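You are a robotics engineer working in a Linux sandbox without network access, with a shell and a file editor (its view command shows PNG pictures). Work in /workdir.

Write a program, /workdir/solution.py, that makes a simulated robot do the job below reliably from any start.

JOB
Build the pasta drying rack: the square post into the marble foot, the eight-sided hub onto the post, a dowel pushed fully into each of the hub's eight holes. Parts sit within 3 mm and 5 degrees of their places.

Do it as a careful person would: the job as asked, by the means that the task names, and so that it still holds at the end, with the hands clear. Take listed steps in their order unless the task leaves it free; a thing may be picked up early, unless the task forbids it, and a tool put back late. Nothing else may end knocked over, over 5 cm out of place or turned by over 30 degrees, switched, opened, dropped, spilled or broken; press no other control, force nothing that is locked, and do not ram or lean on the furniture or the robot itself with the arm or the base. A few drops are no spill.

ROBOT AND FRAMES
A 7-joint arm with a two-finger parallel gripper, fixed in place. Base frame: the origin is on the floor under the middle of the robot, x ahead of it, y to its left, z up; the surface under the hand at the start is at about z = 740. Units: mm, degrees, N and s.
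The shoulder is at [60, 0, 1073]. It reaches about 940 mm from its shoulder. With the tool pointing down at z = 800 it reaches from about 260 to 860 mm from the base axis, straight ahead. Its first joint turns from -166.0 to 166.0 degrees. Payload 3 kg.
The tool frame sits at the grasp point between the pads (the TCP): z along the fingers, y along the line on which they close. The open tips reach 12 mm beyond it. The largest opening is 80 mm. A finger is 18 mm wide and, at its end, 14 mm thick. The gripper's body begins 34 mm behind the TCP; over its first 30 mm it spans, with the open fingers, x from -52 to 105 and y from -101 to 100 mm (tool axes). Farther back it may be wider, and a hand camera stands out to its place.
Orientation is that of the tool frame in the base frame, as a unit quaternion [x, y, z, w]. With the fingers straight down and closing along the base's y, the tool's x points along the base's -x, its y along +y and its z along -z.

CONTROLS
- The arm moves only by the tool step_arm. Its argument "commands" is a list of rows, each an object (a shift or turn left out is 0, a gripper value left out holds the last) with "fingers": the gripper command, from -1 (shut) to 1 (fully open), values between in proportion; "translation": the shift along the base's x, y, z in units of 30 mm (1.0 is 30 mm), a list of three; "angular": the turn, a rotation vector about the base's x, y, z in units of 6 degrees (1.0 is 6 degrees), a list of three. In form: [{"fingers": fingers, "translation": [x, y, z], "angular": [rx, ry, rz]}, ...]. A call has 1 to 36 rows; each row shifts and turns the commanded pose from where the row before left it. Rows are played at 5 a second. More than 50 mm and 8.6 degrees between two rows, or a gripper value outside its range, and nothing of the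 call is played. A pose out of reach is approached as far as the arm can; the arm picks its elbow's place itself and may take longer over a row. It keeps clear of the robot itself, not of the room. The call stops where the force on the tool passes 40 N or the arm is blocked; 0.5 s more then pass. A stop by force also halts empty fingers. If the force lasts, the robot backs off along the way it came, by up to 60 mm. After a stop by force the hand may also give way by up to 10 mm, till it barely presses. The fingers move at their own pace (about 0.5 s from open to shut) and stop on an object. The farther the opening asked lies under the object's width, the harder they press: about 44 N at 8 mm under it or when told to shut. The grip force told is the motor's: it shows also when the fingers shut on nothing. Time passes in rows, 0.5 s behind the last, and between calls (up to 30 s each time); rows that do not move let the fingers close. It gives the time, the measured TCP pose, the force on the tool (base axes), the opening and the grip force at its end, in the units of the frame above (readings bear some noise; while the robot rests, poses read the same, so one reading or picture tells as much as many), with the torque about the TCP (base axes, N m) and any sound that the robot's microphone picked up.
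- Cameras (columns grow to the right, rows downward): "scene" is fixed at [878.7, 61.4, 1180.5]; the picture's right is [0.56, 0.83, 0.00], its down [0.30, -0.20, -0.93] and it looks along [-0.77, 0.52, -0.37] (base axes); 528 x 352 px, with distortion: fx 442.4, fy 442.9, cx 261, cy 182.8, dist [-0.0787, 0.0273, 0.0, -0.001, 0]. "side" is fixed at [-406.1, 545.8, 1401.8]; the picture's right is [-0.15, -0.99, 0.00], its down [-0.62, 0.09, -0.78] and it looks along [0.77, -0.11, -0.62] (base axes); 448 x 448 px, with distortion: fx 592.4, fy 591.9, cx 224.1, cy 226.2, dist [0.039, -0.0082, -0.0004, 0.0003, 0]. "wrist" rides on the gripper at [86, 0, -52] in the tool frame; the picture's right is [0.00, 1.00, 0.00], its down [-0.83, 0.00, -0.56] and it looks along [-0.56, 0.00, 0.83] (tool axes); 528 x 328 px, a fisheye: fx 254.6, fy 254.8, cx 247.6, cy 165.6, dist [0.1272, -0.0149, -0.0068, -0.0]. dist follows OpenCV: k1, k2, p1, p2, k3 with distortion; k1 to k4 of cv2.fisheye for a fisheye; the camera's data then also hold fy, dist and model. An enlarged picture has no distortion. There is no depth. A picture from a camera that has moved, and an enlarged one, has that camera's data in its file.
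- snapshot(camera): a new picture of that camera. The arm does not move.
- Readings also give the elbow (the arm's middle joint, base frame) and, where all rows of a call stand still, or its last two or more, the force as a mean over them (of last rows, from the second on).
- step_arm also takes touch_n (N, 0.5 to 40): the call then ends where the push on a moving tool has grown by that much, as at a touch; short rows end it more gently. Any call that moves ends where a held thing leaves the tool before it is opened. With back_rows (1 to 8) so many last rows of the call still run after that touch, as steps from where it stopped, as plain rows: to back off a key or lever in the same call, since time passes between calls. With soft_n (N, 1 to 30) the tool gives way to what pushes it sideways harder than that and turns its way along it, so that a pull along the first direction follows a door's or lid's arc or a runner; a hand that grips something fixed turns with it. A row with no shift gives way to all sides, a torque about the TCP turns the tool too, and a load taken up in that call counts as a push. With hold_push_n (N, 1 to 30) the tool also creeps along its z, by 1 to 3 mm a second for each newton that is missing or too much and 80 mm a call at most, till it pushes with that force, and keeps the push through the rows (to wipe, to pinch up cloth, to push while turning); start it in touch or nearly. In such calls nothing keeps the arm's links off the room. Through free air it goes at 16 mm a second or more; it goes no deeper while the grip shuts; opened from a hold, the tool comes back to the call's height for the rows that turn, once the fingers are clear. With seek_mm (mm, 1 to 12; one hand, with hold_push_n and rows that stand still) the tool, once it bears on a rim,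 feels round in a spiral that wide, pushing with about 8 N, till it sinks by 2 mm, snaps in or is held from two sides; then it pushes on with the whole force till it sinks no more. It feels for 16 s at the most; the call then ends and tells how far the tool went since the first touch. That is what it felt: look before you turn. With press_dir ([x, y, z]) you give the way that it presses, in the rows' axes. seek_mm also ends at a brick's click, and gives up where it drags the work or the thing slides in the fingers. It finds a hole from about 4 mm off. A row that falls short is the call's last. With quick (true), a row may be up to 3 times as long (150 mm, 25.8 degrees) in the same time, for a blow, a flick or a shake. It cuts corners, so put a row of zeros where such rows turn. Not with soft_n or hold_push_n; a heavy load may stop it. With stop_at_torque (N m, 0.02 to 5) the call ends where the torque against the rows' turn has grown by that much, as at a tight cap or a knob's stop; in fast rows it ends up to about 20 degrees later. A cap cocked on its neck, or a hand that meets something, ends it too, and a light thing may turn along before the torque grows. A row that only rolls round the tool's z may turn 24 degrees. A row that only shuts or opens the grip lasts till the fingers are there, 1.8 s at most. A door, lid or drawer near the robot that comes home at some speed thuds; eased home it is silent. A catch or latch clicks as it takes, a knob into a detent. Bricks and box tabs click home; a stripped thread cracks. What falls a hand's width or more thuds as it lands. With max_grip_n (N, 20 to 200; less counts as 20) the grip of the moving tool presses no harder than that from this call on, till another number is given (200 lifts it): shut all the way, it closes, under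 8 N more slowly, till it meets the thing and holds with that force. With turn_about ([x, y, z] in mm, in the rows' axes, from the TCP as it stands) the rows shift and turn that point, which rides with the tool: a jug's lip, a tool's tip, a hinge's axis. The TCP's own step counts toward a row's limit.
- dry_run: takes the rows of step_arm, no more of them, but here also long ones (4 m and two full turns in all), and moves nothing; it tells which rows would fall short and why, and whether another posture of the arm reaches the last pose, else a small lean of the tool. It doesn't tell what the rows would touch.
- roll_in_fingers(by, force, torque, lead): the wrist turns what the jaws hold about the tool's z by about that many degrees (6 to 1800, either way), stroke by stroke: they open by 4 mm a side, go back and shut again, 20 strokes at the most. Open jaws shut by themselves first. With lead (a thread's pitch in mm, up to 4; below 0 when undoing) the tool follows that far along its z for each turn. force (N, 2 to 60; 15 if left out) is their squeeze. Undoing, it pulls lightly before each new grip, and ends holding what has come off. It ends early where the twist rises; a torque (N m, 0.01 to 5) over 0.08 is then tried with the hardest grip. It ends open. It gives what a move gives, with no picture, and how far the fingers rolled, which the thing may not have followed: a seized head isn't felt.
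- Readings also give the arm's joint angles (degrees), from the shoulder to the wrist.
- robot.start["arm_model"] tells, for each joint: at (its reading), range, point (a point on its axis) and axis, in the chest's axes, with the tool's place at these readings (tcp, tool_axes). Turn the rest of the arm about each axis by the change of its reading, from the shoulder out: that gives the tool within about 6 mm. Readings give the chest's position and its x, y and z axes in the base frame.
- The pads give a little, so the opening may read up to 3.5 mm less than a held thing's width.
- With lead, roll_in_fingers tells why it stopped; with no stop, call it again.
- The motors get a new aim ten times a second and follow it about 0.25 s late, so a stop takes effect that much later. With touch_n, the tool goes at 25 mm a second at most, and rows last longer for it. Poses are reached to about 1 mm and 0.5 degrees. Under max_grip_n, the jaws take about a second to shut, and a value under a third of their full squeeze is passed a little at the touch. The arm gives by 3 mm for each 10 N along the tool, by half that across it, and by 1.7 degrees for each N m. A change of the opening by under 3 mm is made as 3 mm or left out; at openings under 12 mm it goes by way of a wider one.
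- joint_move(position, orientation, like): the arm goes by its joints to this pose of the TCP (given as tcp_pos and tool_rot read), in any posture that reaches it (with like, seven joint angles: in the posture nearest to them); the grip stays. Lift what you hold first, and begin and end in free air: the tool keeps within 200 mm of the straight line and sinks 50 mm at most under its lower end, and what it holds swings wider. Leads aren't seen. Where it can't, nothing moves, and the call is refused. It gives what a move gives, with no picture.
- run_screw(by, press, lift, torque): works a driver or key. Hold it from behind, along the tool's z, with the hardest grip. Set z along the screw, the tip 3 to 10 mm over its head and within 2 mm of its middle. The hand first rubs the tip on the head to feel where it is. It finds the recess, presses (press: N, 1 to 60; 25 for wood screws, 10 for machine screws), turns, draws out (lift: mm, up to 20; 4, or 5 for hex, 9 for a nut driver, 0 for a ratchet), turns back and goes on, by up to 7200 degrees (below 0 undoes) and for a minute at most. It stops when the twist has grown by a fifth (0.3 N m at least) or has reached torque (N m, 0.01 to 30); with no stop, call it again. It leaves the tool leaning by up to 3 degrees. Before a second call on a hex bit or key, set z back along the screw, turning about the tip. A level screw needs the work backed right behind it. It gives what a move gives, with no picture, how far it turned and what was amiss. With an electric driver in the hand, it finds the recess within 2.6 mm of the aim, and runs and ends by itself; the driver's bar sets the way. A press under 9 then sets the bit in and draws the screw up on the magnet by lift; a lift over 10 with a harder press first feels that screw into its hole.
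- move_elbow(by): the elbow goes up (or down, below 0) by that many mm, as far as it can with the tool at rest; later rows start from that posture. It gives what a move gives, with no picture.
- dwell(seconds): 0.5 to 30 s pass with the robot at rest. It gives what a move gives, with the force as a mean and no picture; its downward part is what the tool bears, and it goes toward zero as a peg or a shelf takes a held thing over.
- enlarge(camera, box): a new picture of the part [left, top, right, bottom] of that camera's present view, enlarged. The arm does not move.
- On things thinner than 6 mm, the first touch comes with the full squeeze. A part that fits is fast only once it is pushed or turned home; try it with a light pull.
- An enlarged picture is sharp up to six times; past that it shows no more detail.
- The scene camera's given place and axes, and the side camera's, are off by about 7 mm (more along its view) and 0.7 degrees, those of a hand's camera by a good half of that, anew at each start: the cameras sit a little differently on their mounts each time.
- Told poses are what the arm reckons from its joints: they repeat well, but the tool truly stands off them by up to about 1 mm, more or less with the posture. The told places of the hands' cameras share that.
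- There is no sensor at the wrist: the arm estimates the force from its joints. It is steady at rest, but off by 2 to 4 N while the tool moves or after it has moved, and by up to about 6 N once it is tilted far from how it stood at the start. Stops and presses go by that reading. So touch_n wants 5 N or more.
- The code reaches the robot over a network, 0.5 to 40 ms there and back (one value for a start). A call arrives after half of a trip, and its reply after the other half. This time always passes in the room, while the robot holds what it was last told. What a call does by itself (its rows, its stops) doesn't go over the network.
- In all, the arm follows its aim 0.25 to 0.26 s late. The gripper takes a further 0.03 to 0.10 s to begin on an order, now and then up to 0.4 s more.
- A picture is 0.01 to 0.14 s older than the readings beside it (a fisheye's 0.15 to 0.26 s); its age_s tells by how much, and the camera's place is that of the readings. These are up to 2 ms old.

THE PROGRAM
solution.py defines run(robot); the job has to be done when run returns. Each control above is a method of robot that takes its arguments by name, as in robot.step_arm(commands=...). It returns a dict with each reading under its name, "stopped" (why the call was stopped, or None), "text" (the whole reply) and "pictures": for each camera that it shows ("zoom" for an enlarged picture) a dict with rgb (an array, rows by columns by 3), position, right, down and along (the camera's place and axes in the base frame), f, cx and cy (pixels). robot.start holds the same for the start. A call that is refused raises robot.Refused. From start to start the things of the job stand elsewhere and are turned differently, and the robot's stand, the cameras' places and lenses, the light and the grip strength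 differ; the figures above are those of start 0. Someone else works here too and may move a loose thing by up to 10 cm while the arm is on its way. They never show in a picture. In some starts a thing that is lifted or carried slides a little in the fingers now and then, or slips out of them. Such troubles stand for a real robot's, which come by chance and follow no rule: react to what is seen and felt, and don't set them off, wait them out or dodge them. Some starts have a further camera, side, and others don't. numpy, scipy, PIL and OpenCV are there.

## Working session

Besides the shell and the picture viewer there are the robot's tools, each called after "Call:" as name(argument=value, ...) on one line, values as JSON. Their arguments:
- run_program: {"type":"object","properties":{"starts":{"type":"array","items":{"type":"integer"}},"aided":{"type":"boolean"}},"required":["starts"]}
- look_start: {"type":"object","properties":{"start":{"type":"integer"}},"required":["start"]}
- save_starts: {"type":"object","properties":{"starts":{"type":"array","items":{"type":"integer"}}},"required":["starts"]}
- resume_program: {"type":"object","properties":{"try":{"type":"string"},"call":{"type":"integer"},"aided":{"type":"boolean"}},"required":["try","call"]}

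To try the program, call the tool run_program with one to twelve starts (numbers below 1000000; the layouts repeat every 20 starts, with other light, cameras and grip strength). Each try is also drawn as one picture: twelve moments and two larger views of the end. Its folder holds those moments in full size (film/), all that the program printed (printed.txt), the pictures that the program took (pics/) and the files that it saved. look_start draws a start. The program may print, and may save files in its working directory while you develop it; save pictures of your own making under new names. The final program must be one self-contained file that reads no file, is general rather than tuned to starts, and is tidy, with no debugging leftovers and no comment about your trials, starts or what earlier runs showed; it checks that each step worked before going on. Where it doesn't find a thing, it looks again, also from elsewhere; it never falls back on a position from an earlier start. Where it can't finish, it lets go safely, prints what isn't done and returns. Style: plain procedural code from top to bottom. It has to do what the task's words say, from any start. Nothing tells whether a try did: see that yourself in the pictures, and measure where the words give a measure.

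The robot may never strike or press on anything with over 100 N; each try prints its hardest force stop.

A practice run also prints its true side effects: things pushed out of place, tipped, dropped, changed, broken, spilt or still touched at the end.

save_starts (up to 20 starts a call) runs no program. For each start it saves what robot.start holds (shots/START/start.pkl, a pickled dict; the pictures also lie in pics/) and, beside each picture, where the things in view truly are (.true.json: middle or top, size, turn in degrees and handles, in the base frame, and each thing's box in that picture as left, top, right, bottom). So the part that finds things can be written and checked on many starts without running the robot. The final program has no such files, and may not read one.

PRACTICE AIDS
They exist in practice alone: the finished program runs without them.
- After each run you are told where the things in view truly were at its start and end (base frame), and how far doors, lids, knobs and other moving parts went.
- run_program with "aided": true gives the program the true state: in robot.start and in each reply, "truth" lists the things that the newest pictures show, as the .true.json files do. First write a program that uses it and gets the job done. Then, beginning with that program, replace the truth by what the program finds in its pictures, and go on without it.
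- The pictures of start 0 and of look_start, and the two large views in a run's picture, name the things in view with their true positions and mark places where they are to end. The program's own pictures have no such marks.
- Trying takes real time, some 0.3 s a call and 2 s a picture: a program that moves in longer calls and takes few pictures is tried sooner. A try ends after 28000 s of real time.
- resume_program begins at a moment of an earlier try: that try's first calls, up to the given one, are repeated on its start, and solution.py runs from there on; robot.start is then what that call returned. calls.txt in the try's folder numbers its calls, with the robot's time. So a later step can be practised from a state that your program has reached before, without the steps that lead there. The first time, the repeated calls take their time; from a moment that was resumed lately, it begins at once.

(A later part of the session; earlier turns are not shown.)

View /workdir/runs/034_start77/film.png

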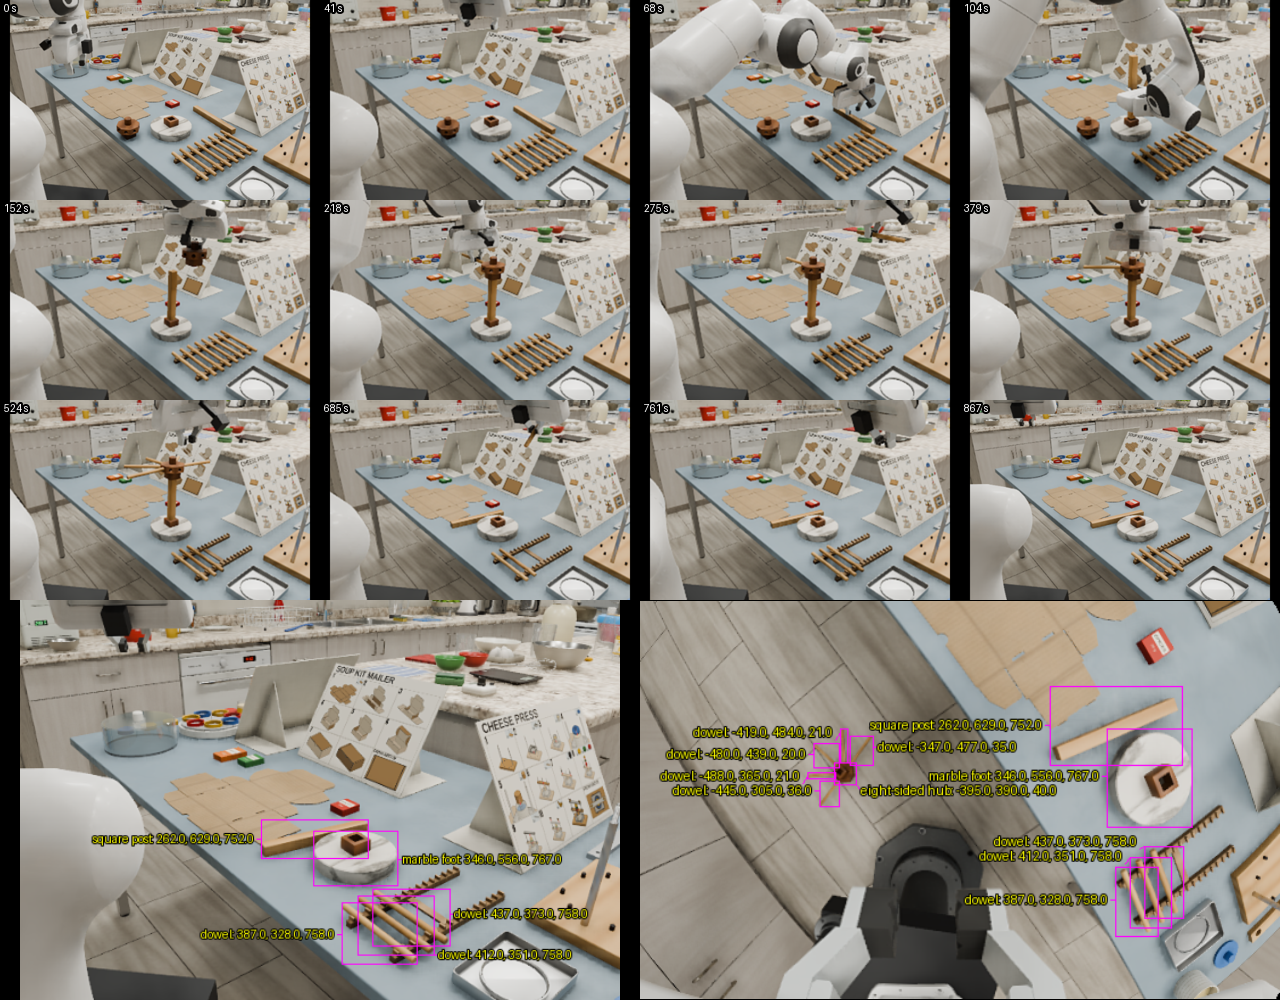

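```bash
cd /workdir; ls; wc -l src/*; cat src/70_dowels.py
```

```text
__pycache__
base.py
dbg.py
drops_028.txt
drops_off.txt
ed.py
exp1.py
exp2.py
exp3.py
exp4.py
exp5.py
exp6.py
exp7.py
exp8.py
exp9.py
expj.py
feas.py
geo1.py
hand.py
lg.sh
lib.py
mk.sh
mont.py
off.py
old
pics
rect.py
runs
shots
solution.py
src
start0
t1.py
t10.py
t11.py
t12.py
t13.py
t14.py
t15.py
t16.py
t17.py
t18.py
t19.py
t2.py
t20.py
t21.py
t22.py
t23.py
t24.py
t25.py
t26.py
t27.py
t28.py
t29.py
t3.py
t30.py
t30p.py
t31.py
t32.py
t33.py
t34.py
t35.py
t36.py
t37.py
t38.py
t39.py
t4.py
t40.py
t41.py
t42.py
t5.py
t6.py
t7.py
t8.py
t9.py
tab.py
tdet.py
tmp
  183 src/10_head.py
  238 src/20_arm.py
  428 src/30_vision.py
  164 src/35_room.py
  165 src/40_find.py
  143 src/45_grip.py
  130 src/50_post.py
   97 src/60_hub.py
  265 src/70_dowels.py
  107 src/80_run.py
 1920 total

# ---------------------------------------------------------------- the dowels

# The ways to hold a dowel, the best first, as its pitch in the hand and the length from its tip to the pads.
# Those round 180 degrees turn the hand about; the last ones lean the wrist over the hub and so reach the far holes.
DOWEL_HOLDS = ((-8, 54), (0, 54), (188, 54), (8, 54), (180, 54), (14, 70), (173, 54), (20, 77), (26, 85))

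# Holds farther back, for a dowel that has room for the fingers only there, and how far a dowel is pushed to make room.
LONG_HOLDS = [(pitch, length) for length in (80, 106, 130, 150) for pitch in (180, 166)]
NUDGE = 28.0


def dowel_in_hand(pitch, length, depth=6.0):
    return bar_in_hand(pitch, DOWEL_LENGTH / 2 - length, depth)


def plan_insertion(arm, scene, hole, held, margin=2.0):
    """The best way to fill the hole from this hold, if its merit is finite.

    It tells the hand's roll about the dowel, the pose from which to look at the hub first, and the posture for that.
    """
    best = SimpleNamespace(merit=-np.inf)
    for roll, side in product((0, 12, -12, 24, -24), (58, -58)):
        near, home = (in_hole(scene.hub, hole, depth, roll) for depth in (-12, HOLE_DEPTH + 5))
        across, up = near[:3, :3] @ [75, side, 0], near[:3, 0] * 45
        near, home = near @ inverse(held), home @ inverse(held)
        look = pose(place(scene.hub, Z * HOLE_HEIGHT) + across, near[:3, :3])
        if (best.merit < 20 - 0.3 * abs(roll) and across[2] > 55
                and hand_clearance(home, DOWEL.opening, None, obstacles(scene), scene.table) > margin):
            joints, merit = best_posture(arm, scene, [look, shifted(near, up), near, home], DOWEL.opening)
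            if merit - 0.3 * abs(roll) > best.merit:
                best = SimpleNamespace(roll=roll, look=look, joints=joints, merit=merit - 0.3 * abs(roll))
    return best


def open_holes(scene):
    """The empty holes. Those that face the loose dowels come last, since their dowels will be in the hand's way."""
    return sorted((hole for hole in range(8) if hole not in scene.filled),
                  key=lambda hole: -min([apart(in_hole(scene.hub, hole), T) for T in scene.loose] + [np.inf]))


def worth_trying(scene, plan, leeway):
    """Whether a grip is untried, and not much farther than the dowel from the foot, where the room is free."""
    return (all(apart(plan.grip, T) > 10 for T in scene.tried)
            and apart(plan.grip, scene.foot) - apart(plan.bar, scene.foot) < leeway)


def plan_dowel_grip(arm, scene, dowel, hold, leeway):
    """The best grip that gives this hold on the dowel, or None."""
    beads, plans = obstacles(scene, dowel), []
    for sign, lean, depth in product((1, -1), (12, 8, 4, 0, -8), (6, 8, 10)):
        plan = bar_grip(arm, dowel, sign, lean, dowel_in_hand(*hold, depth))
        gap = hand_clearance(plan.grip, DOWEL.opening, None, beads, scene.table)
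        if gap > 0.5 and worth_trying(scene, plan, leeway):
            plans.append((3 * min(gap, 3) + 0.3 * lean - depth - 0.1 * apart(plan.grip, scene.foot), plan))
    for _, plan in sorted(plans, key=lambda item: -item[0]):
        if can_follow(arm, scene, DOWEL, plan):
            return plan
    return None


def plan_dowel(arm, scene, dowels, leeway):
    """The grip for the first of these dowels that can be taken, with the hole that it is meant for, or None."""
    for holds in (DOWEL_HOLDS, LONG_HOLDS):
        grips = {}
        for hole in open_holes(scene):
            merits = {hold: min(plan_insertion(arm, scene, hole, dowel_in_hand(*hold)).merit, 14) - rank
                      for rank, hold in enumerate(holds) if grips.get(hold, True)}
            for hold in sorted((hold for hold in merits if merits[hold] > -np.inf), key=lambda hold: -merits[hold]):
                grips[hold] = next(filter(None, (plan_dowel_grip(arm, scene, T, hold, leeway) for T in dowels)), None)
                if grips[hold]:
                    grips[hold].hole = hole
                    return grips[hold]
    return None


def plan_nudge(arm, scene, dowels, leeway):
    """The way to push one of these dowels lengthwise with shut fingers, to free its neighbour's end, or None."""
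    for lean, pitch, run_up, dowel, sign, side in product((0, 8, -8), (0, -14), (4, 12), dowels, (1, -1), (8, -8)):
        plan = bar_grip(arm, dowel, sign, lean, shifted(dowel_in_hand(pitch, -9 - run_up, 14), Y * side))
        plan.hole, plan.run_up, plan.along = None, run_up, sign * dowel[:3, 2]
        pushed = shifted(plan.grip, plan.along * (run_up + NUDGE))
        gap = hand_clearance(pushed, 0, None, obstacles(scene, dowel), scene.table)
        if gap > 2 and worth_trying(scene, plan, leeway) and can_follow(arm, scene, DOWEL, plan):
            return plan
    return None


def nudge(arm, plan, start):
    """Pushes a dowel lengthwise from the start pose. Gives the shift that the dowel has made."""
    move(arm, backed(start, HOVER), 12)
    set_fingers(arm, 0)
    steer(arm, [backed(start, HOVER - 3), backed(start, HOVER - 6)])
    if not glide(arm, arm.aim @ pose(Z * (HOVER - 6)), 4, touch_n=8):
        glide(arm, shifted(arm.aim, plan.along * (plan.run_up + NUDGE)), 3, touch_n=8)
    pushed = max(difference(start, arm.tcp)[0] @ plan.along - plan.run_up, 0)
    move(arm, shifted(backed(arm.aim, HOVER), -3 * plan.along), 10)
    return plan.along * pushed


def plan_next_dowel(arm, scene):
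    """Plans for the dowels that have left their places first, and for those that they crowd, then for the others.

    The farthest goes first, and none that lies under another.
    """
    def gap(T, others):
        return distance_to_segment(beads_of((DOWEL, S) for S in others)[:, :2], *ends(T, DOWEL_LENGTH)[:, :2]).min()

    dowels = sorted(scene.loose, key=lambda T: -distance_out(arm, T))
    strays = [T for T in dowels if all(ends_apart(T, first) > 8 for first in scene.first_places)]
    crowd = strays + [T for T in dowels if 9 < gap(T, strays) < 28]
    for group, leeway in product((crowd, [T for T in dowels if gap(T, strays) >= 28]), (30, DOWEL_LENGTH)):
        jammed = [T for T in group if gap(T, [S for S in dowels if S is not T]) < 28]
        plan = group and (plan_dowel(arm, scene, group, leeway) or plan_nudge(arm, scene, jammed, leeway))
        if plan:
            return plan
    raise Trouble("no dowel can be gripped so as to reach an empty hole")


def pick_dowel(arm, scene):
    """Picks up a dowel. Gives the hole that it is meant for."""
    for _ in range(8):
        plan = plan_next_dowel(arm, scene)
        dowel = close_in(arm, scene, DOWEL, plan)
        others = [T for T in scene.loose if T is not plan.bar]
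        scene.loose = others + [dowel]
        grip = dowel @ inverse(plan.bar) @ plan.grip
        if ends_apart(dowel, plan.bar) > 5:
            continue
        scene.tried.append(grip)
        if plan.hole is None:
            scene.loose[-1] = shifted(dowel, nudge(arm, plan, grip))
            continue
        grasp(arm, DOWEL, grip, plan.held)
        scene.loose, scene.tried = others, []
        move(arm, shifted(arm.aim, Z * 40), 8)
        rise(arm, scene)
        return plan.hole
    raise Trouble("the dowels don't lie as they seem to")


def look_at_held_dowel(arm):
    """Measures the held dowel. Seen from behind, its tip's distance is unsure, so a slide counts only in part."""
    before = arm.load.held
    look_at_held_bar(arm)
    held = arm.load.held
    ray = unit(ends(held, DOWEL_LENGTH)[0] - (arm.mount @ arm.mount_error)[:3, 3])
    slide = (inverse(held) - inverse(before))[2, 3]
    if ray @ held[:3, 2] < -0.8:
        arm.load.held = shifted(held, (slide - np.clip(slide / 4, -1.5, 1.5)) * ray / (ray @ held[:3, 2]))


def push_in(arm, scene, hole, limit):
    """Pushes the held dowel along the hole bit by bit, till the rack pushes back. Tells whether it is in.

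    The rack tips at little more than the limit (N), so the force is read at rest after each bit.
    """
    def depth():
        return depth_in(scene.hub, hole, arm.tcp @ arm.load.held)

    out = in_hole(scene.hub, hole)[:3, 2]
    forces = [arm.force @ out]
    while len(forces) < 18 and depth() < HOLE_DEPTH + 14:
        stopped = glide(arm, shifted(arm.aim, -out * 3.0), 1.5)
        forces.append(arm.force @ out)
        free = np.median(forces[:-2] or forces[:1])
        if stopped or forces[-1] - free > 1.5 * limit or min(forces[-2:]) - free > limit:
            return depth() > HOLE_DEPTH - 4
    return False


def release_dowel(arm, scene, hole):
    up = (arm.tcp @ arm.load.held)[:3, 0]
    move(arm, shifted(arm.aim, in_hole(scene.hub, hole)[:3, 2]), 1)
    scene.filled[hole] = in_hole(np.eye(4), hole)
    set_fingers(arm, DOWEL.opening + 4)
    move(arm, shifted(arm.aim, up * 60), 12)


def insert_dowel(arm, scene, first_choice):
    """Pushes the held dowel into a hole. If it meets the rim, it aims a little higher, lower or aside."""
    for hole in sorted(open_holes(scene), key=lambda hole: hole != first_choice):
        plan = plan_insertion(arm, scene, hole, arm.load.held, -2.0)
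        if plan.merit > -np.inf:
            break
    else:
        raise Trouble("no hole can be reached in this grip")

    def hand_at(gap, offset):
        return in_hole(scene.hub, hole, -gap, plan.roll) @ pose(offset) @ inverse(arm.load.held)

    for offset in (X, 3 * X, 1.5 * (X + Y), 1.5 * (X - Y), -X):
        travel(arm, scene, plan.look, plan.joints)
        scene.hub = measure(arm, HUB, scene.hub, spokes(scene))
        move(arm, hand_at(12, 55 * X), 20)
        move(arm, hand_at(12, offset), 5, touch_n=8)
        look_at_held_dowel(arm)
        move(arm, hand_at(9, offset), 3)
        steer(arm, [hand_at(gap, offset) for gap in (6.5, 4, 2)], 1.25)
        if push_in(arm, scene, hole, 3.0):
            return release_dowel(arm, scene, hole)
        move(arm, hand_at(12, offset), 3)
        move(arm, hand_at(12, 55 * X), 15)
    raise Trouble("the dowel doesn't go into its hole")


def push_home(arm, scene, hole):
    """Takes hold of a dowel that isn't fully in its hole, lines it up and pushes it again."""
    dowel = scene.hub @ scene.filled[hole]
    lined_up = in_hole(scene.hub, hole, depth_in(scene.hub, hole, dowel))
    set_fingers(arm, DOWEL.opening + 4)
    for hold in DOWEL_HOLDS:
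        held = dowel_in_hand(*hold, 2.0)
        grip = dowel @ inverse(held)
        path = [shifted(grip, Z * 65), grip, in_hole(scene.hub, hole, HOLE_DEPTH + 5) @ inverse(held)]
        joints, merit = best_posture(arm, scene, path, arm.opening, but=dowel)
        if merit > 0:
            travel(arm, scene, path[0], joints)
            grasp(arm, DOWEL, grip, held)
            glide(arm, turned(arm.aim, unit(np.cross(dowel[:3, 2], lined_up[:3, 2]))
                              * angle_between(dowel[:3, 2], lined_up[:3, 2]), mouth_of(scene.hub, hole)), 2)
            push_in(arm, scene, hole, 3.5)
            return release_dowel(arm, scene, hole)


def fit_spoke(views, hub, hole):
    """Like fit_bar, for a dowel in this hole. The less of it is in, the more it droops; in doubt it droops little."""
    mouth, home, fits = mouth_of(hub, hole), in_hole(hub, hole), []
    for droop in (2.5, 5, 8, 11):
        drooping = turned(home, -home[:3, 1] * droop, mouth)
        swings = [turned(drooping, Z * angle, mouth) for angle in np.arange(-3, 3.1, 0.5)]
        T = best_shift(views[0], spoke_edges, swings, np.zeros((1, 3)), 1.0)
        fits.append(fit_bar(views, SPOKE, T, (1, 1, 3), (1, 1, 0.01), (-2, 20), place(inverse(T), mouth)))
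        if fits[-1][1] > 0.8:
            break
    return max(fits, key=lambda result: result[1] + 0.6 * result[0][2, 2])


def inspect_rack(arm, scene):
    """Looks down on the rack from two places, and notes which holes have a dowel and how it sits."""
    looks = []
    for _ in lookouts(arm, scene, scene.hub[:3, 3], scene.hub[2, 3]):
        hub = locate(screened(view_of(arm, HUB, scene.hub, 20), beads_of(spokes(scene))), HUB, scene.hub, 12)
        if hub is not None:
            scene.hub = hub
            looks.append([screened(view_of(arm, DOWEL, in_hole(hub, k), 25), beads_at(HUB, hub)) for k in range(8)])
        if len(looks) == 2:
            break
    else:
        raise Trouble("the rack can't be seen from above")
    for hole, views in enumerate(zip(*looks)):
        views = [view for view in views
                 if view is not None and len(expected_edges(view, spoke_edges, in_hole(scene.hub, hole))[0]) > 50]
        if views:
            T, quality, end_seen = fit_spoke(views, scene.hub, hole)
            if quality < 0.4:
                scene.filled.pop(hole, None)
            elif quality > 0.62 and end_seen:
                scene.filled[hole] = inverse(scene.hub) @ T


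def short_holes(scene):
    """The holes whose dowels aren't fully in."""
    return [hole for hole, T in scene.filled.items() if depth_in(np.eye(4), hole, T) < HOLE_DEPTH - 2.0]
```

```bash
cd /workdir; cat src/10_head.py src/20_arm.py src/80_run.py
```

```text
"""Builds the pasta drying rack: the post into the foot, the hub onto the post, eight dowels into the hub.

The hand camera finds every part and measures it by fitting its edges. Poses are 4 x 4 matrices in the
base frame; lengths are in mm and angles in degrees.
"""
from contextlib import suppress
from copy import copy
from itertools import product
from types import SimpleNamespace

import cv2
import numpy as np
from scipy.optimize import least_squares
from scipy.spatial.transform import Rotation

X, Y, Z = np.eye(3)
TABLE = 740.0

# The parts. Foot and hub have their origin in the middle of their underside; post and dowel have it in
# their middle and lie along their z.
FOOT_RADIUS, MARBLE_TOP, COLLAR_TOP = 80.0, 30.0, 55.0
COLLAR_HALF, SOCKET_HALF, SOCKET_DEPTH = 21.0, 12.2, 49.0
POST_HALF, POST_LENGTH = 12.0, 240.0
HUB_HALF, HUB_UNDERSIDE, HUB_TOP, HUB_SOCKET = 40.0, 28.0, 52.0, 28.0
HOLE_HEIGHT, HOLE_RADIUS, HOLE_DEPTH = 40.0, 6.15, 22.0
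KNOB_RADIUS, KNOB_TOP = 13.0, 78.0
DOWEL_RADIUS, DOWEL_LENGTH, DOWEL_ON_REST = 6.0, 160.0, 18.0
POST_TOP = COLLAR_TOP - SOCKET_DEPTH + POST_LENGTH
HUB_ON_POST = POST_TOP - HUB_SOCKET

# The arm: from shoulder to wrist when stretched, and where the wrist lies from the TCP.
ARM_LENGTH, WRIST_BEHIND, WRIST_ASIDE = 719.4, 207.2, 88.0

# The hand as boxes in the tool frame, each by two corners, and one finger from its pad's face.
HAND = np.array([[[-20, -97, -44], [20, 97, -34]], [[-24, -103, -80], [24, 103, -42]],
                 [[-31, -92, -107], [31, 92, -70]], [[-88, -46, -150], [88, 46, -107]],
                 [[-53, -17, -84], [-30, 17, -46]], [[20, -10, -107], [85, 10, -62]],
                 [[75, -14, -84], [99, 14, -48]], [[99, -14, -78], [111, 14, -56]]], float)
FINGER = np.array([[[-9, 0, -10], [9, 14, 12]], [[-10, 9, -22], [10, 20, -6]], [[-11, 13, -35], [11, 27, -22]]], float)

# With the TCP this high above the table, the hand swings clear over the finished rack.
FREE_HEIGHT = 400.0

# With the foot farther than this from the shoulder, the hub's far holes are out of reach.
FOOT_REACH = 744.0


class Trouble(Exception):
    """A step that can't be finished."""


class NoWay(Trouble):
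    """A place that the arm can't get to."""


# ---------------------------------------------------------------- geometry

def unit(v):
    v = np.asarray(v, float)
    return v / np.maximum(np.linalg.norm(v, axis=-1, keepdims=True), 1e-12)


def level(v):
    """The level direction of a vector."""
    return unit([v[0], v[1], 0.0])


def heading(angle):
    return np.array([np.cos(np.radians(angle)), np.sin(np.radians(angle)), 0.0])


def azimuth(v):
    return np.degrees(np.arctan2(v[1], v[0]))


def wrap(angle, period=360.0):
    return (angle + period / 2) % period - period / 2


def angle_between(a, b):
    return np.degrees(np.arccos(np.clip(unit(a) @ unit(b), -1, 1)))


def turn(rotvec):
    return Rotation.from_rotvec(np.array(rotvec, float), degrees=True).as_matrix()


def rotvec(R):
    return Rotation.from_matrix(R).as_rotvec(degrees=True)


def axes(z, x):
    """The rotation with this z axis, and an x axis as near to the given one as can be."""
    z = unit(z)
    x = unit(x - z * (x @ z))
    return np.column_stack([x, np.cross(z, x), z])


def pose(p=(0, 0, 0), R=None):
    T = np.eye(4)
    T[:3, 3] = p
    if R is not None:
        T[:3, :3] = R
    return T


def upright(p, yaw):
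    return pose(p, turn(Z * yaw))


def inverse(T):
    return pose(-T[:3, :3].T @ T[:3, 3], T[:3, :3].T)


def place(T, points):
    return np.asarray(points, float) @ T[:3, :3].T + T[:3, 3]


def shifted(T, d):
    return pose(T[:3, 3] + d, T[:3, :3])


def turned(T, by, about):
    R = turn(by)
    return pose(about + R @ (T[:3, 3] - about), R @ T[:3, :3])


def difference(A, B):
    """The shift and the turn that lead from pose A to pose B."""
    return B[:3, 3] - A[:3, 3], rotvec(B[:3, :3] @ A[:3, :3].T)


def blend(A, B, t):
    d, w = difference(A, B)
    return pose(A[:3, 3] + t * d, turn(t * w) @ A[:3, :3])


def distance_to_segment(points, a, b):
    t = np.clip((points - a) @ (b - a) / max((b - a) @ (b - a), 1e-9), 0, 1)
    return np.linalg.norm(points - a - t[..., None] * (b - a), axis=-1)


def ends(T, length):
    return place(T, [-Z * length / 2, Z * length / 2])


def apart(A, B):
    return np.linalg.norm(A[:3, 3] - B[:3, 3])


def ends_apart(A, B, length=DOWEL_LENGTH):
    """How far the ends of a bar at pose A lie from those at pose B, whichever way round."""
    return min(np.linalg.norm(ends(A, length) - ends(B, length)[::way], axis=1).max() for way in (1, -1))


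def backed(T, distance):
    return T @ pose(-Z * distance)


def in_socket(foot, quarter=0):
    """The pose of the post standing in the foot; its z points down."""
    return foot @ pose(Z * (POST_TOP - POST_LENGTH / 2), axes(-Z, heading(90 * quarter)))


def on_post(post, quarter=0):
    """The pose of the hub sitting on the standing post."""
    return upright(ends(post, POST_LENGTH)[0] - Z * HUB_SOCKET, azimuth(post[:3, 0]) + 90 * quarter)


def in_hole(hub, hole, depth=HOLE_DEPTH, roll=0.0):
    """The pose of a dowel that is so deep in this hole; its z points outward, and its x up but for the roll."""
    out = heading(45 * hole)
    return hub @ pose(Z * HOLE_HEIGHT + out * (HUB_HALF - depth + DOWEL_LENGTH / 2), axes(out, Z) @ turn(Z * roll))


def mouth_of(hub, hole):
    return place(hub, Z * HOLE_HEIGHT + heading(45 * hole) * HUB_HALF)


def depth_in(hub, hole, dowel):
    return HUB_HALF - place(inverse(hub) @ dowel, -Z * DOWEL_LENGTH / 2) @ heading(45 * hole)


# ---------------------------------------------------------------- the arm's joints

def chain(arm, joints):
    """The tool's pose at these joint angles, with a point on each joint's axis and that axis."""
    T, points, directions = np.eye(4), [], []
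    for point, axis, change in zip(arm.points, arm.axes, np.radians(joints - arm.zero)):
        points.append(T[:3, :3] @ point + T[:3, 3])
        directions.append(T[:3, :3] @ axis)
        R = cv2.Rodrigues(axis * change)[0]
        T = T @ pose(point - R @ point, R)
    return T @ arm.tool, np.array(points), np.array(directions)


def toward_robot(arm, T):
    return level(arm.points[0] - T[:3, 3])


def distance_out(arm, T):
    return np.linalg.norm((T[:3, 3] - arm.points[0])[:2])


def stretch_left(arm, T):
    """By how much the arm could still be stretched at this pose."""
    to_shoulder = arm.points[0] - place(T, -Z * WRIST_BEHIND)
    along = to_shoulder @ T[:3, 2]
    return ARM_LENGTH - np.hypot(np.linalg.norm(to_shoulder - along * T[:3, 2]) - WRIST_ASIDE, along)


def joint_room(arm, joints):
    return np.minimum(joints - arm.range[:, 0], arm.range[:, 1] - joints).min()


def solve(arm, T, seed):
    """Joint angles near the seed that reach the pose with the elbow up, or None."""
    if stretch_left(arm, T) < 0:
        return None
    joints = np.array(seed, float)
    low, high = arm.range[:, 0] + 3, arm.range[:, 1] - 3
    low[3] = max(low[3], 28)
    for count in range(40):
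        now, points, directions = chain(arm, joints)
        d, w = difference(now, T)
        if count > 5 and np.linalg.norm(d) < 0.5 and np.linalg.norm(w) < 0.2:
            return joints
        J = np.vstack([np.cross(directions, now[:3, 3] - points).T / 300, directions.T])
        wish = np.maximum(low + 15 - joints, 0) - np.maximum(joints - high + 15, 0)
        wish[2] -= 0.2 * joints[2]
        free = np.ones(7)
        for _ in range(2):
            pinv = (J * free).T @ np.linalg.inv(J * free @ J.T + 3e-4 * np.eye(6))
            step = pinv @ np.r_[np.degrees(d / 300), w] + (count < 5) * (np.eye(7) - pinv @ J) @ (wish * free)
            free = free * ((joints > low) | (step > 0)) * ((joints < high) | (step < 0))
        joints = np.clip(joints + step * min(1, 20 / max(abs(step).max(), 1e-9)), low, high)
    return None


def postures(arm, T):
    """The different postures that reach the pose."""
    side = azimuth(place(T, -Z * WRIST_BEHIND) - arm.points[0])
    found = []
    for wrist in (0,) if T[2, 2] < -0.6 else (0, 75, -75, 135, -135):
        seed = np.array([side, 20, 0, 100, wrist, 55, 0.0])
        now = chain(arm, seed)[0]
        aligned = turn(unit(np.cross(now[:3, 2], T[:3, 2])) * angle_between(now[:3, 2], T[:3, 2])) @ now[:3, 0]
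        for roll in -azimuth(T[:3, :3].T @ aligned) + np.array([0, -360, 360]):
            if arm.range[6, 0] - 45 < roll < arm.range[6, 1] + 45:
                joints = solve(arm, T, np.r_[seed[:6], roll])
                if joints is not None and all(abs(joints - other).max() > 25 for other in found):
                    found.append(joints)
    return found


# ---------------------------------------------------------------- moving

def connect(robot):
    """All that the program keeps in mind about the robot."""
    start, model = robot.start, robot.start["arm_model"]
    chest = pose(start["chest position"], np.array(start["chest axes"]).T)
    arm = SimpleNamespace(
        robot=robot, zero=np.array(model["at"]), range=np.array(model["range"]),
        points=place(chest, model["point"]), axes=unit(np.array(model["axis"]) @ chest[:3, :3].T),
        tool=chest @ pose(model["tcp"], axes(model["tool_axes"][2], np.array(model["tool_axes"][0]))),
        lens=make_view(start["pictures"]["wrist"]), mount_error=np.eye(4), calibrated=False, load=None)
    note(arm, start)
    arm.aim = arm.tcp
    arm.mount = inverse(arm.tcp) @ arm.lens.told
    return arm


def note(arm, reply):
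    """Takes in a call's readings. Gives why the call was stopped, or None."""
    arm.tcp = pose(reply["tcp_pos"], Rotation.from_quat(reply["tool_rot"]).as_matrix())
    arm.joints = np.array(reply["joint angles"])
    arm.force = np.array(reply.get("mean force") or reply["wrist_force"])
    arm.opening = reply["opening"]
    if reply.get("stopped"):
        arm.aim = arm.tcp
    if arm.load and arm.opening < arm.load.part.width - 5:
        lost, arm.load, arm.aim = arm.load, None, arm.tcp
        raise Trouble(f"the {lost.part.name} slipped out of the fingers")
    return reply.get("stopped")


def straight(A, B, step=40.0):
    d, w = difference(A, B)
    count = int(max(1, np.ceil(np.linalg.norm(d) / step), np.ceil(np.linalg.norm(w) / min(8.0, step / 2))))
    return [blend(A, B, (i + 1) / count) for i in range(count)]


def glide(arm, T, step=30.0, **options):
    """Moves straight to the pose, by step mm a row, and comes to rest. Gives why it was stopped, or None."""
    path = straight(arm.aim, T, step) + [T, T]
    for first in range(0, len(path), 36):
        rows = []
        for P in path[first:first + 36]:
            d, w = difference(arm.aim, P)
            rows.append({"translation": (d / 30).round(7).tolist(), "angular": (w / 6).round(7).tolist()})
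            arm.aim = P
        stopped = note(arm, arm.robot.step_arm(commands=rows, **options))
        if stopped:
            return stopped
    return None


def move(arm, T, step=30.0, **options):
    """Glides through free air, and checks that the hand gets there."""
    stopped = glide(arm, T, step, **options)
    if stopped:
        raise Trouble(f"the hand was stopped on its way ({stopped})")
    if apart(arm.tcp, T) > 8:
        arm.aim = arm.tcp
        raise NoWay("the hand didn't get where it should")


def steer(arm, wanted, step=3.0):
    """Goes through poses that lie close together, taking half of the miss at each off on the way to the next."""
    was = arm.aim
    for T in wanted:
        move(arm, T @ inverse(was) @ blend(arm.aim, was @ inverse(arm.tcp) @ arm.aim, 0.5), step)
        was = T


def jump(arm, T, joints, halvings=2):
    """Goes by the joints to a pose in free air; if that is refused, by way of the posture halfway there."""
    try:
        reply = arm.robot.joint_move(
            position=T[:3, 3].tolist(), orientation=Rotation.from_matrix(T[:3, :3]).as_quat().tolist(),
            like=joints.tolist())
    except arm.robot.Refused as refusal:
        if not halvings:
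            raise NoWay(f"the arm can't swing there ({refusal})")
        halfway = (arm.joints + joints) / 2
        via = chain(arm, halfway)[0]
        jump(arm, shifted(via, Z * max(T[2, 3] - via[2, 3], 0)), halfway, halvings - 1)
        return jump(arm, T, joints, halvings - 1)
    stopped = note(arm, reply)
    arm.aim = arm.tcp
    if stopped:
        raise Trouble(f"the arm was stopped on its way ({stopped})")


def press_down(arm, force, rows, goal=None):
    """Presses down with the force (N) for so many rows. In the first two the hand turns and shifts to the goal."""
    d, w = difference(arm.tcp, arm.tcp if goal is None else goal)
    half = {"translation": (d * [1, 1, 0] / 60).tolist(), "angular": (w / 12).tolist()}
    note(arm, arm.robot.step_arm(commands=[half] * 2 + [{}] * (rows - 2), hold_push_n=float(np.clip(force, 1, 30)),
                                 press_dir=[0, 0, -1]))
    arm.aim = arm.tcp


def ease_off(arm, free):
    """Raises the hand's aim till the upward force is back near the free one (N)."""
    for _ in range(8):
        if arm.force[2] - free < 3:
            break
        glide(arm, shifted(arm.aim, Z * np.clip(0.3 * (arm.force[2] - free), 1.5, 6)), 3)
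    arm.aim = arm.tcp


def set_fingers(arm, opening):
    held, arm.load = arm.load, None
    note(arm, arm.robot.step_arm(commands=[{"fingers": opening / 40 - 1}, {}, {}]))
    if held:
        arm.aim = arm.tcp


# ---------------------------------------------------------------- the hand camera

def finger_boxes(opening):
    finger = FINGER + Y * opening / 2
    return np.sort(np.concatenate([finger, finger * [1, -1, 1]]), axis=1)


def from_hand(arm, view, tcp):
    """The view as the camera has it with the hand at this pose, past the fingers and what they hold."""
    view = copy(view)
    view.tcp, view.camera = tcp, tcp @ arm.mount @ arm.mount_error
    view.boxes = finger_boxes(arm.opening) + [[-1, 0, -1], [1, 0, 1]]
    if arm.load:
        view.beads = beads_at(arm.load.part, tcp @ arm.load.held) + [0, 0, 0, 1.5]
    return view


def hand_view(arm, picture):
    view = make_view(picture)
    return from_hand(arm, view, view.told @ inverse(arm.mount))


def wide_view(arm):
    return hand_view(arm, arm.robot.snapshot(camera="wrist")["pictures"]["wrist"])


def close_view(arm, points, border):
    """An enlarged picture of these points with a border (mm) round them, or None if they are out of view."""
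    lens = from_hand(arm, arm.lens, arm.tcp)
    pixels = project(lens, points)
    pad = border * lens.focal[0] / np.linalg.norm(points - lens.camera[:3, 3], axis=1)[:, None]
    wide = np.linalg.norm((pixels - lens.centre) / lens.focal, axis=1) < 0.95
    if not (wide & in_picture(lens, pixels, 0)).any():
        return None
    low, high = (pixels - pad)[wide].min(0), (pixels + pad)[wide].max(0)
    middle, half = (low + high) / 2, np.maximum((high - low) / 2, 20)
    box = np.r_[np.maximum(middle - half, 0), np.minimum(middle + half, lens.size)]
    picture = arm.robot.enlarge(camera="wrist", box=[int(round(b)) for b in box])["pictures"]["zoom"]
    return hand_view(arm, picture)


def looking_at(arm, spot, R, distance, raised=0.0):
    """The pose with rotation R at which the camera has the spot before it, so many degrees above its axis."""
    ray = R @ arm.mount[:3, :3] @ turn(X * raised) @ Z
    return pose(spot - ray * distance - R @ arm.mount[:3, 3], R)


def hanging(camera_side, tilt=0.0, roll=0.0):
    """The hand pointing down with its camera on the given side; tilt turns the fingers away from the camera."""
    return axes(-Z, heading(camera_side)) @ turn(-Y * tilt) @ turn(X * roll)



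# ---------------------------------------------------------------- the job

def first_guess(robot):
    """Where the work is likely to be: where the room's camera looks."""
    camera = robot.start["pictures"]["scene"]
    eye, along = np.array(camera["position"]), np.array(camera["along"])
    return eye + along * np.clip((TABLE + 120 - eye[2]) / min(along[2], -0.1), 300, 1500)


def survey(arm, scene):
    """Finds where the parts are and how far the rack is built."""
    spot = first_guess(arm.robot) if scene.foot is None else scene.foot[:3, 3]
    holds = arm.load.part if arm.load else None
    if scene.hub_on:
        found = search(arm, scene, HUB, spot, scene.table + HUB_ON_POST, 1, [scene.hub])
        if found:
            was = azimuth(scene.hub[:3, 0])
            scene.hub = upright(found[0][:3, 3], was + wrap(azimuth(found[0][:3, 0]) - was, 45))
            scene.foot = upright(np.r_[scene.hub[:2, 3], scene.table], azimuth(scene.hub[:3, 0]))
            inspect_rack(arm, scene)
        else:
            scene.hub, scene.hub_on, scene.filled = find(arm, scene, HUB, spot), False, {}
    if scene.post_stands and not scene.hub_on:
        found = search(arm, scene, STAND, spot, scene.table, 1, [scene.foot])
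        if found:
            scene.foot = found[0]
        else:
            scene.post, scene.post_stands = find(arm, scene, POST, spot), False
    if scene.post_stands:
        scene.post = in_socket(scene.foot)
    elif arm.calibrated and not holds:
        # A fallen post may hide the foot, which is measured again anyway before it gets the post.
        scene.foot = (search(arm, scene, FOOT, spot, scene.table, 1, [scene.foot]) + [scene.foot])[0]
    else:
        scene.foot = find(arm, scene, FOOT, spot, scene.foot)
        if not arm.calibrated:
            calibrate(arm, scene)
            scene.first_foot = scene.foot
    spot = scene.foot[:3, 3]
    if not scene.post_stands and holds is not POST:
        scene.post = find(arm, scene, POST, spot, scene.post)
    if not scene.hub_on and holds is not HUB:
        scene.hub = find(arm, scene, HUB, spot, scene.hub)
    if len(scene.filled) < 8 and not holds:
        scene.loose = search(arm, scene, DOWEL, spot, scene.table, 8 - len(scene.filled), scene.loose)
        scene.first_places = scene.first_places or list(scene.loose)


def build(arm, scene):
    """Goes on with the job from where it stands."""
    if not scene.post_stands:
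        if not arm.load:
            pick_post(arm, scene)
        stand_post(arm, scene)
    if not scene.hub_on:
        if not arm.load:
            pick_hub(arm, scene)
        mount_hub(arm, scene)
    while len(scene.filled) < 8:
        if not arm.load and not scene.loose:
            raise Trouble("a dowel is missing")
        insert_dowel(arm, scene, None if arm.load else pick_dowel(arm, scene))
    for pushes_left in (2, 1, 0):
        inspect_rack(arm, scene)
        if len(scene.filled) < 8:
            raise Trouble("a dowel is out of its hole")
        if not short_holes(scene) or not pushes_left:
            return
        for hole in short_holes(scene):
            push_home(arm, scene, hole)


def let_go(arm, scene):
    """Lays down what the hand holds and takes the hand clear."""
    try:
        if arm.load:
            put_back(arm, scene)
        rise(arm, scene)
    except Trouble as trouble:
        print(f"Couldn't get clear: {trouble}.")


def run(robot):
    arm = connect(robot)
    scene = SimpleNamespace(table=TABLE, foot=None, post=None, hub=None, loose=[], first_foot=None, first_places=[],
                            filled={}, tried=[], post_stands=False, hub_on=False)
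    setbacks = [0] * 11
    while max(setbacks) < 6:
        try:
            survey(arm, scene)
            build(arm, scene)
            break
        except Trouble as trouble:
            print(f"Trouble: {trouble}.")
        setbacks[scene.post_stands + scene.hub_on + len(scene.filled)] += 1
        if arm.load:
            arm.load.failures += 1
            if arm.load.failures > 2:
                let_go(arm, scene)
    let_go(arm, scene)

    undone = [text for text, left in (
        ("the post isn't in the foot", not scene.post_stands), ("the hub isn't on the post", not scene.hub_on),
        (f"no dowel in {8 - len(scene.filled)} of the holes", len(scene.filled) < 8),
        (f"{len(short_holes(scene))} of the dowels may not be fully in", short_holes(scene))) if left]
    print("Not done: " + "; ".join(undone) + "." if undone else "The rack is built.")
```

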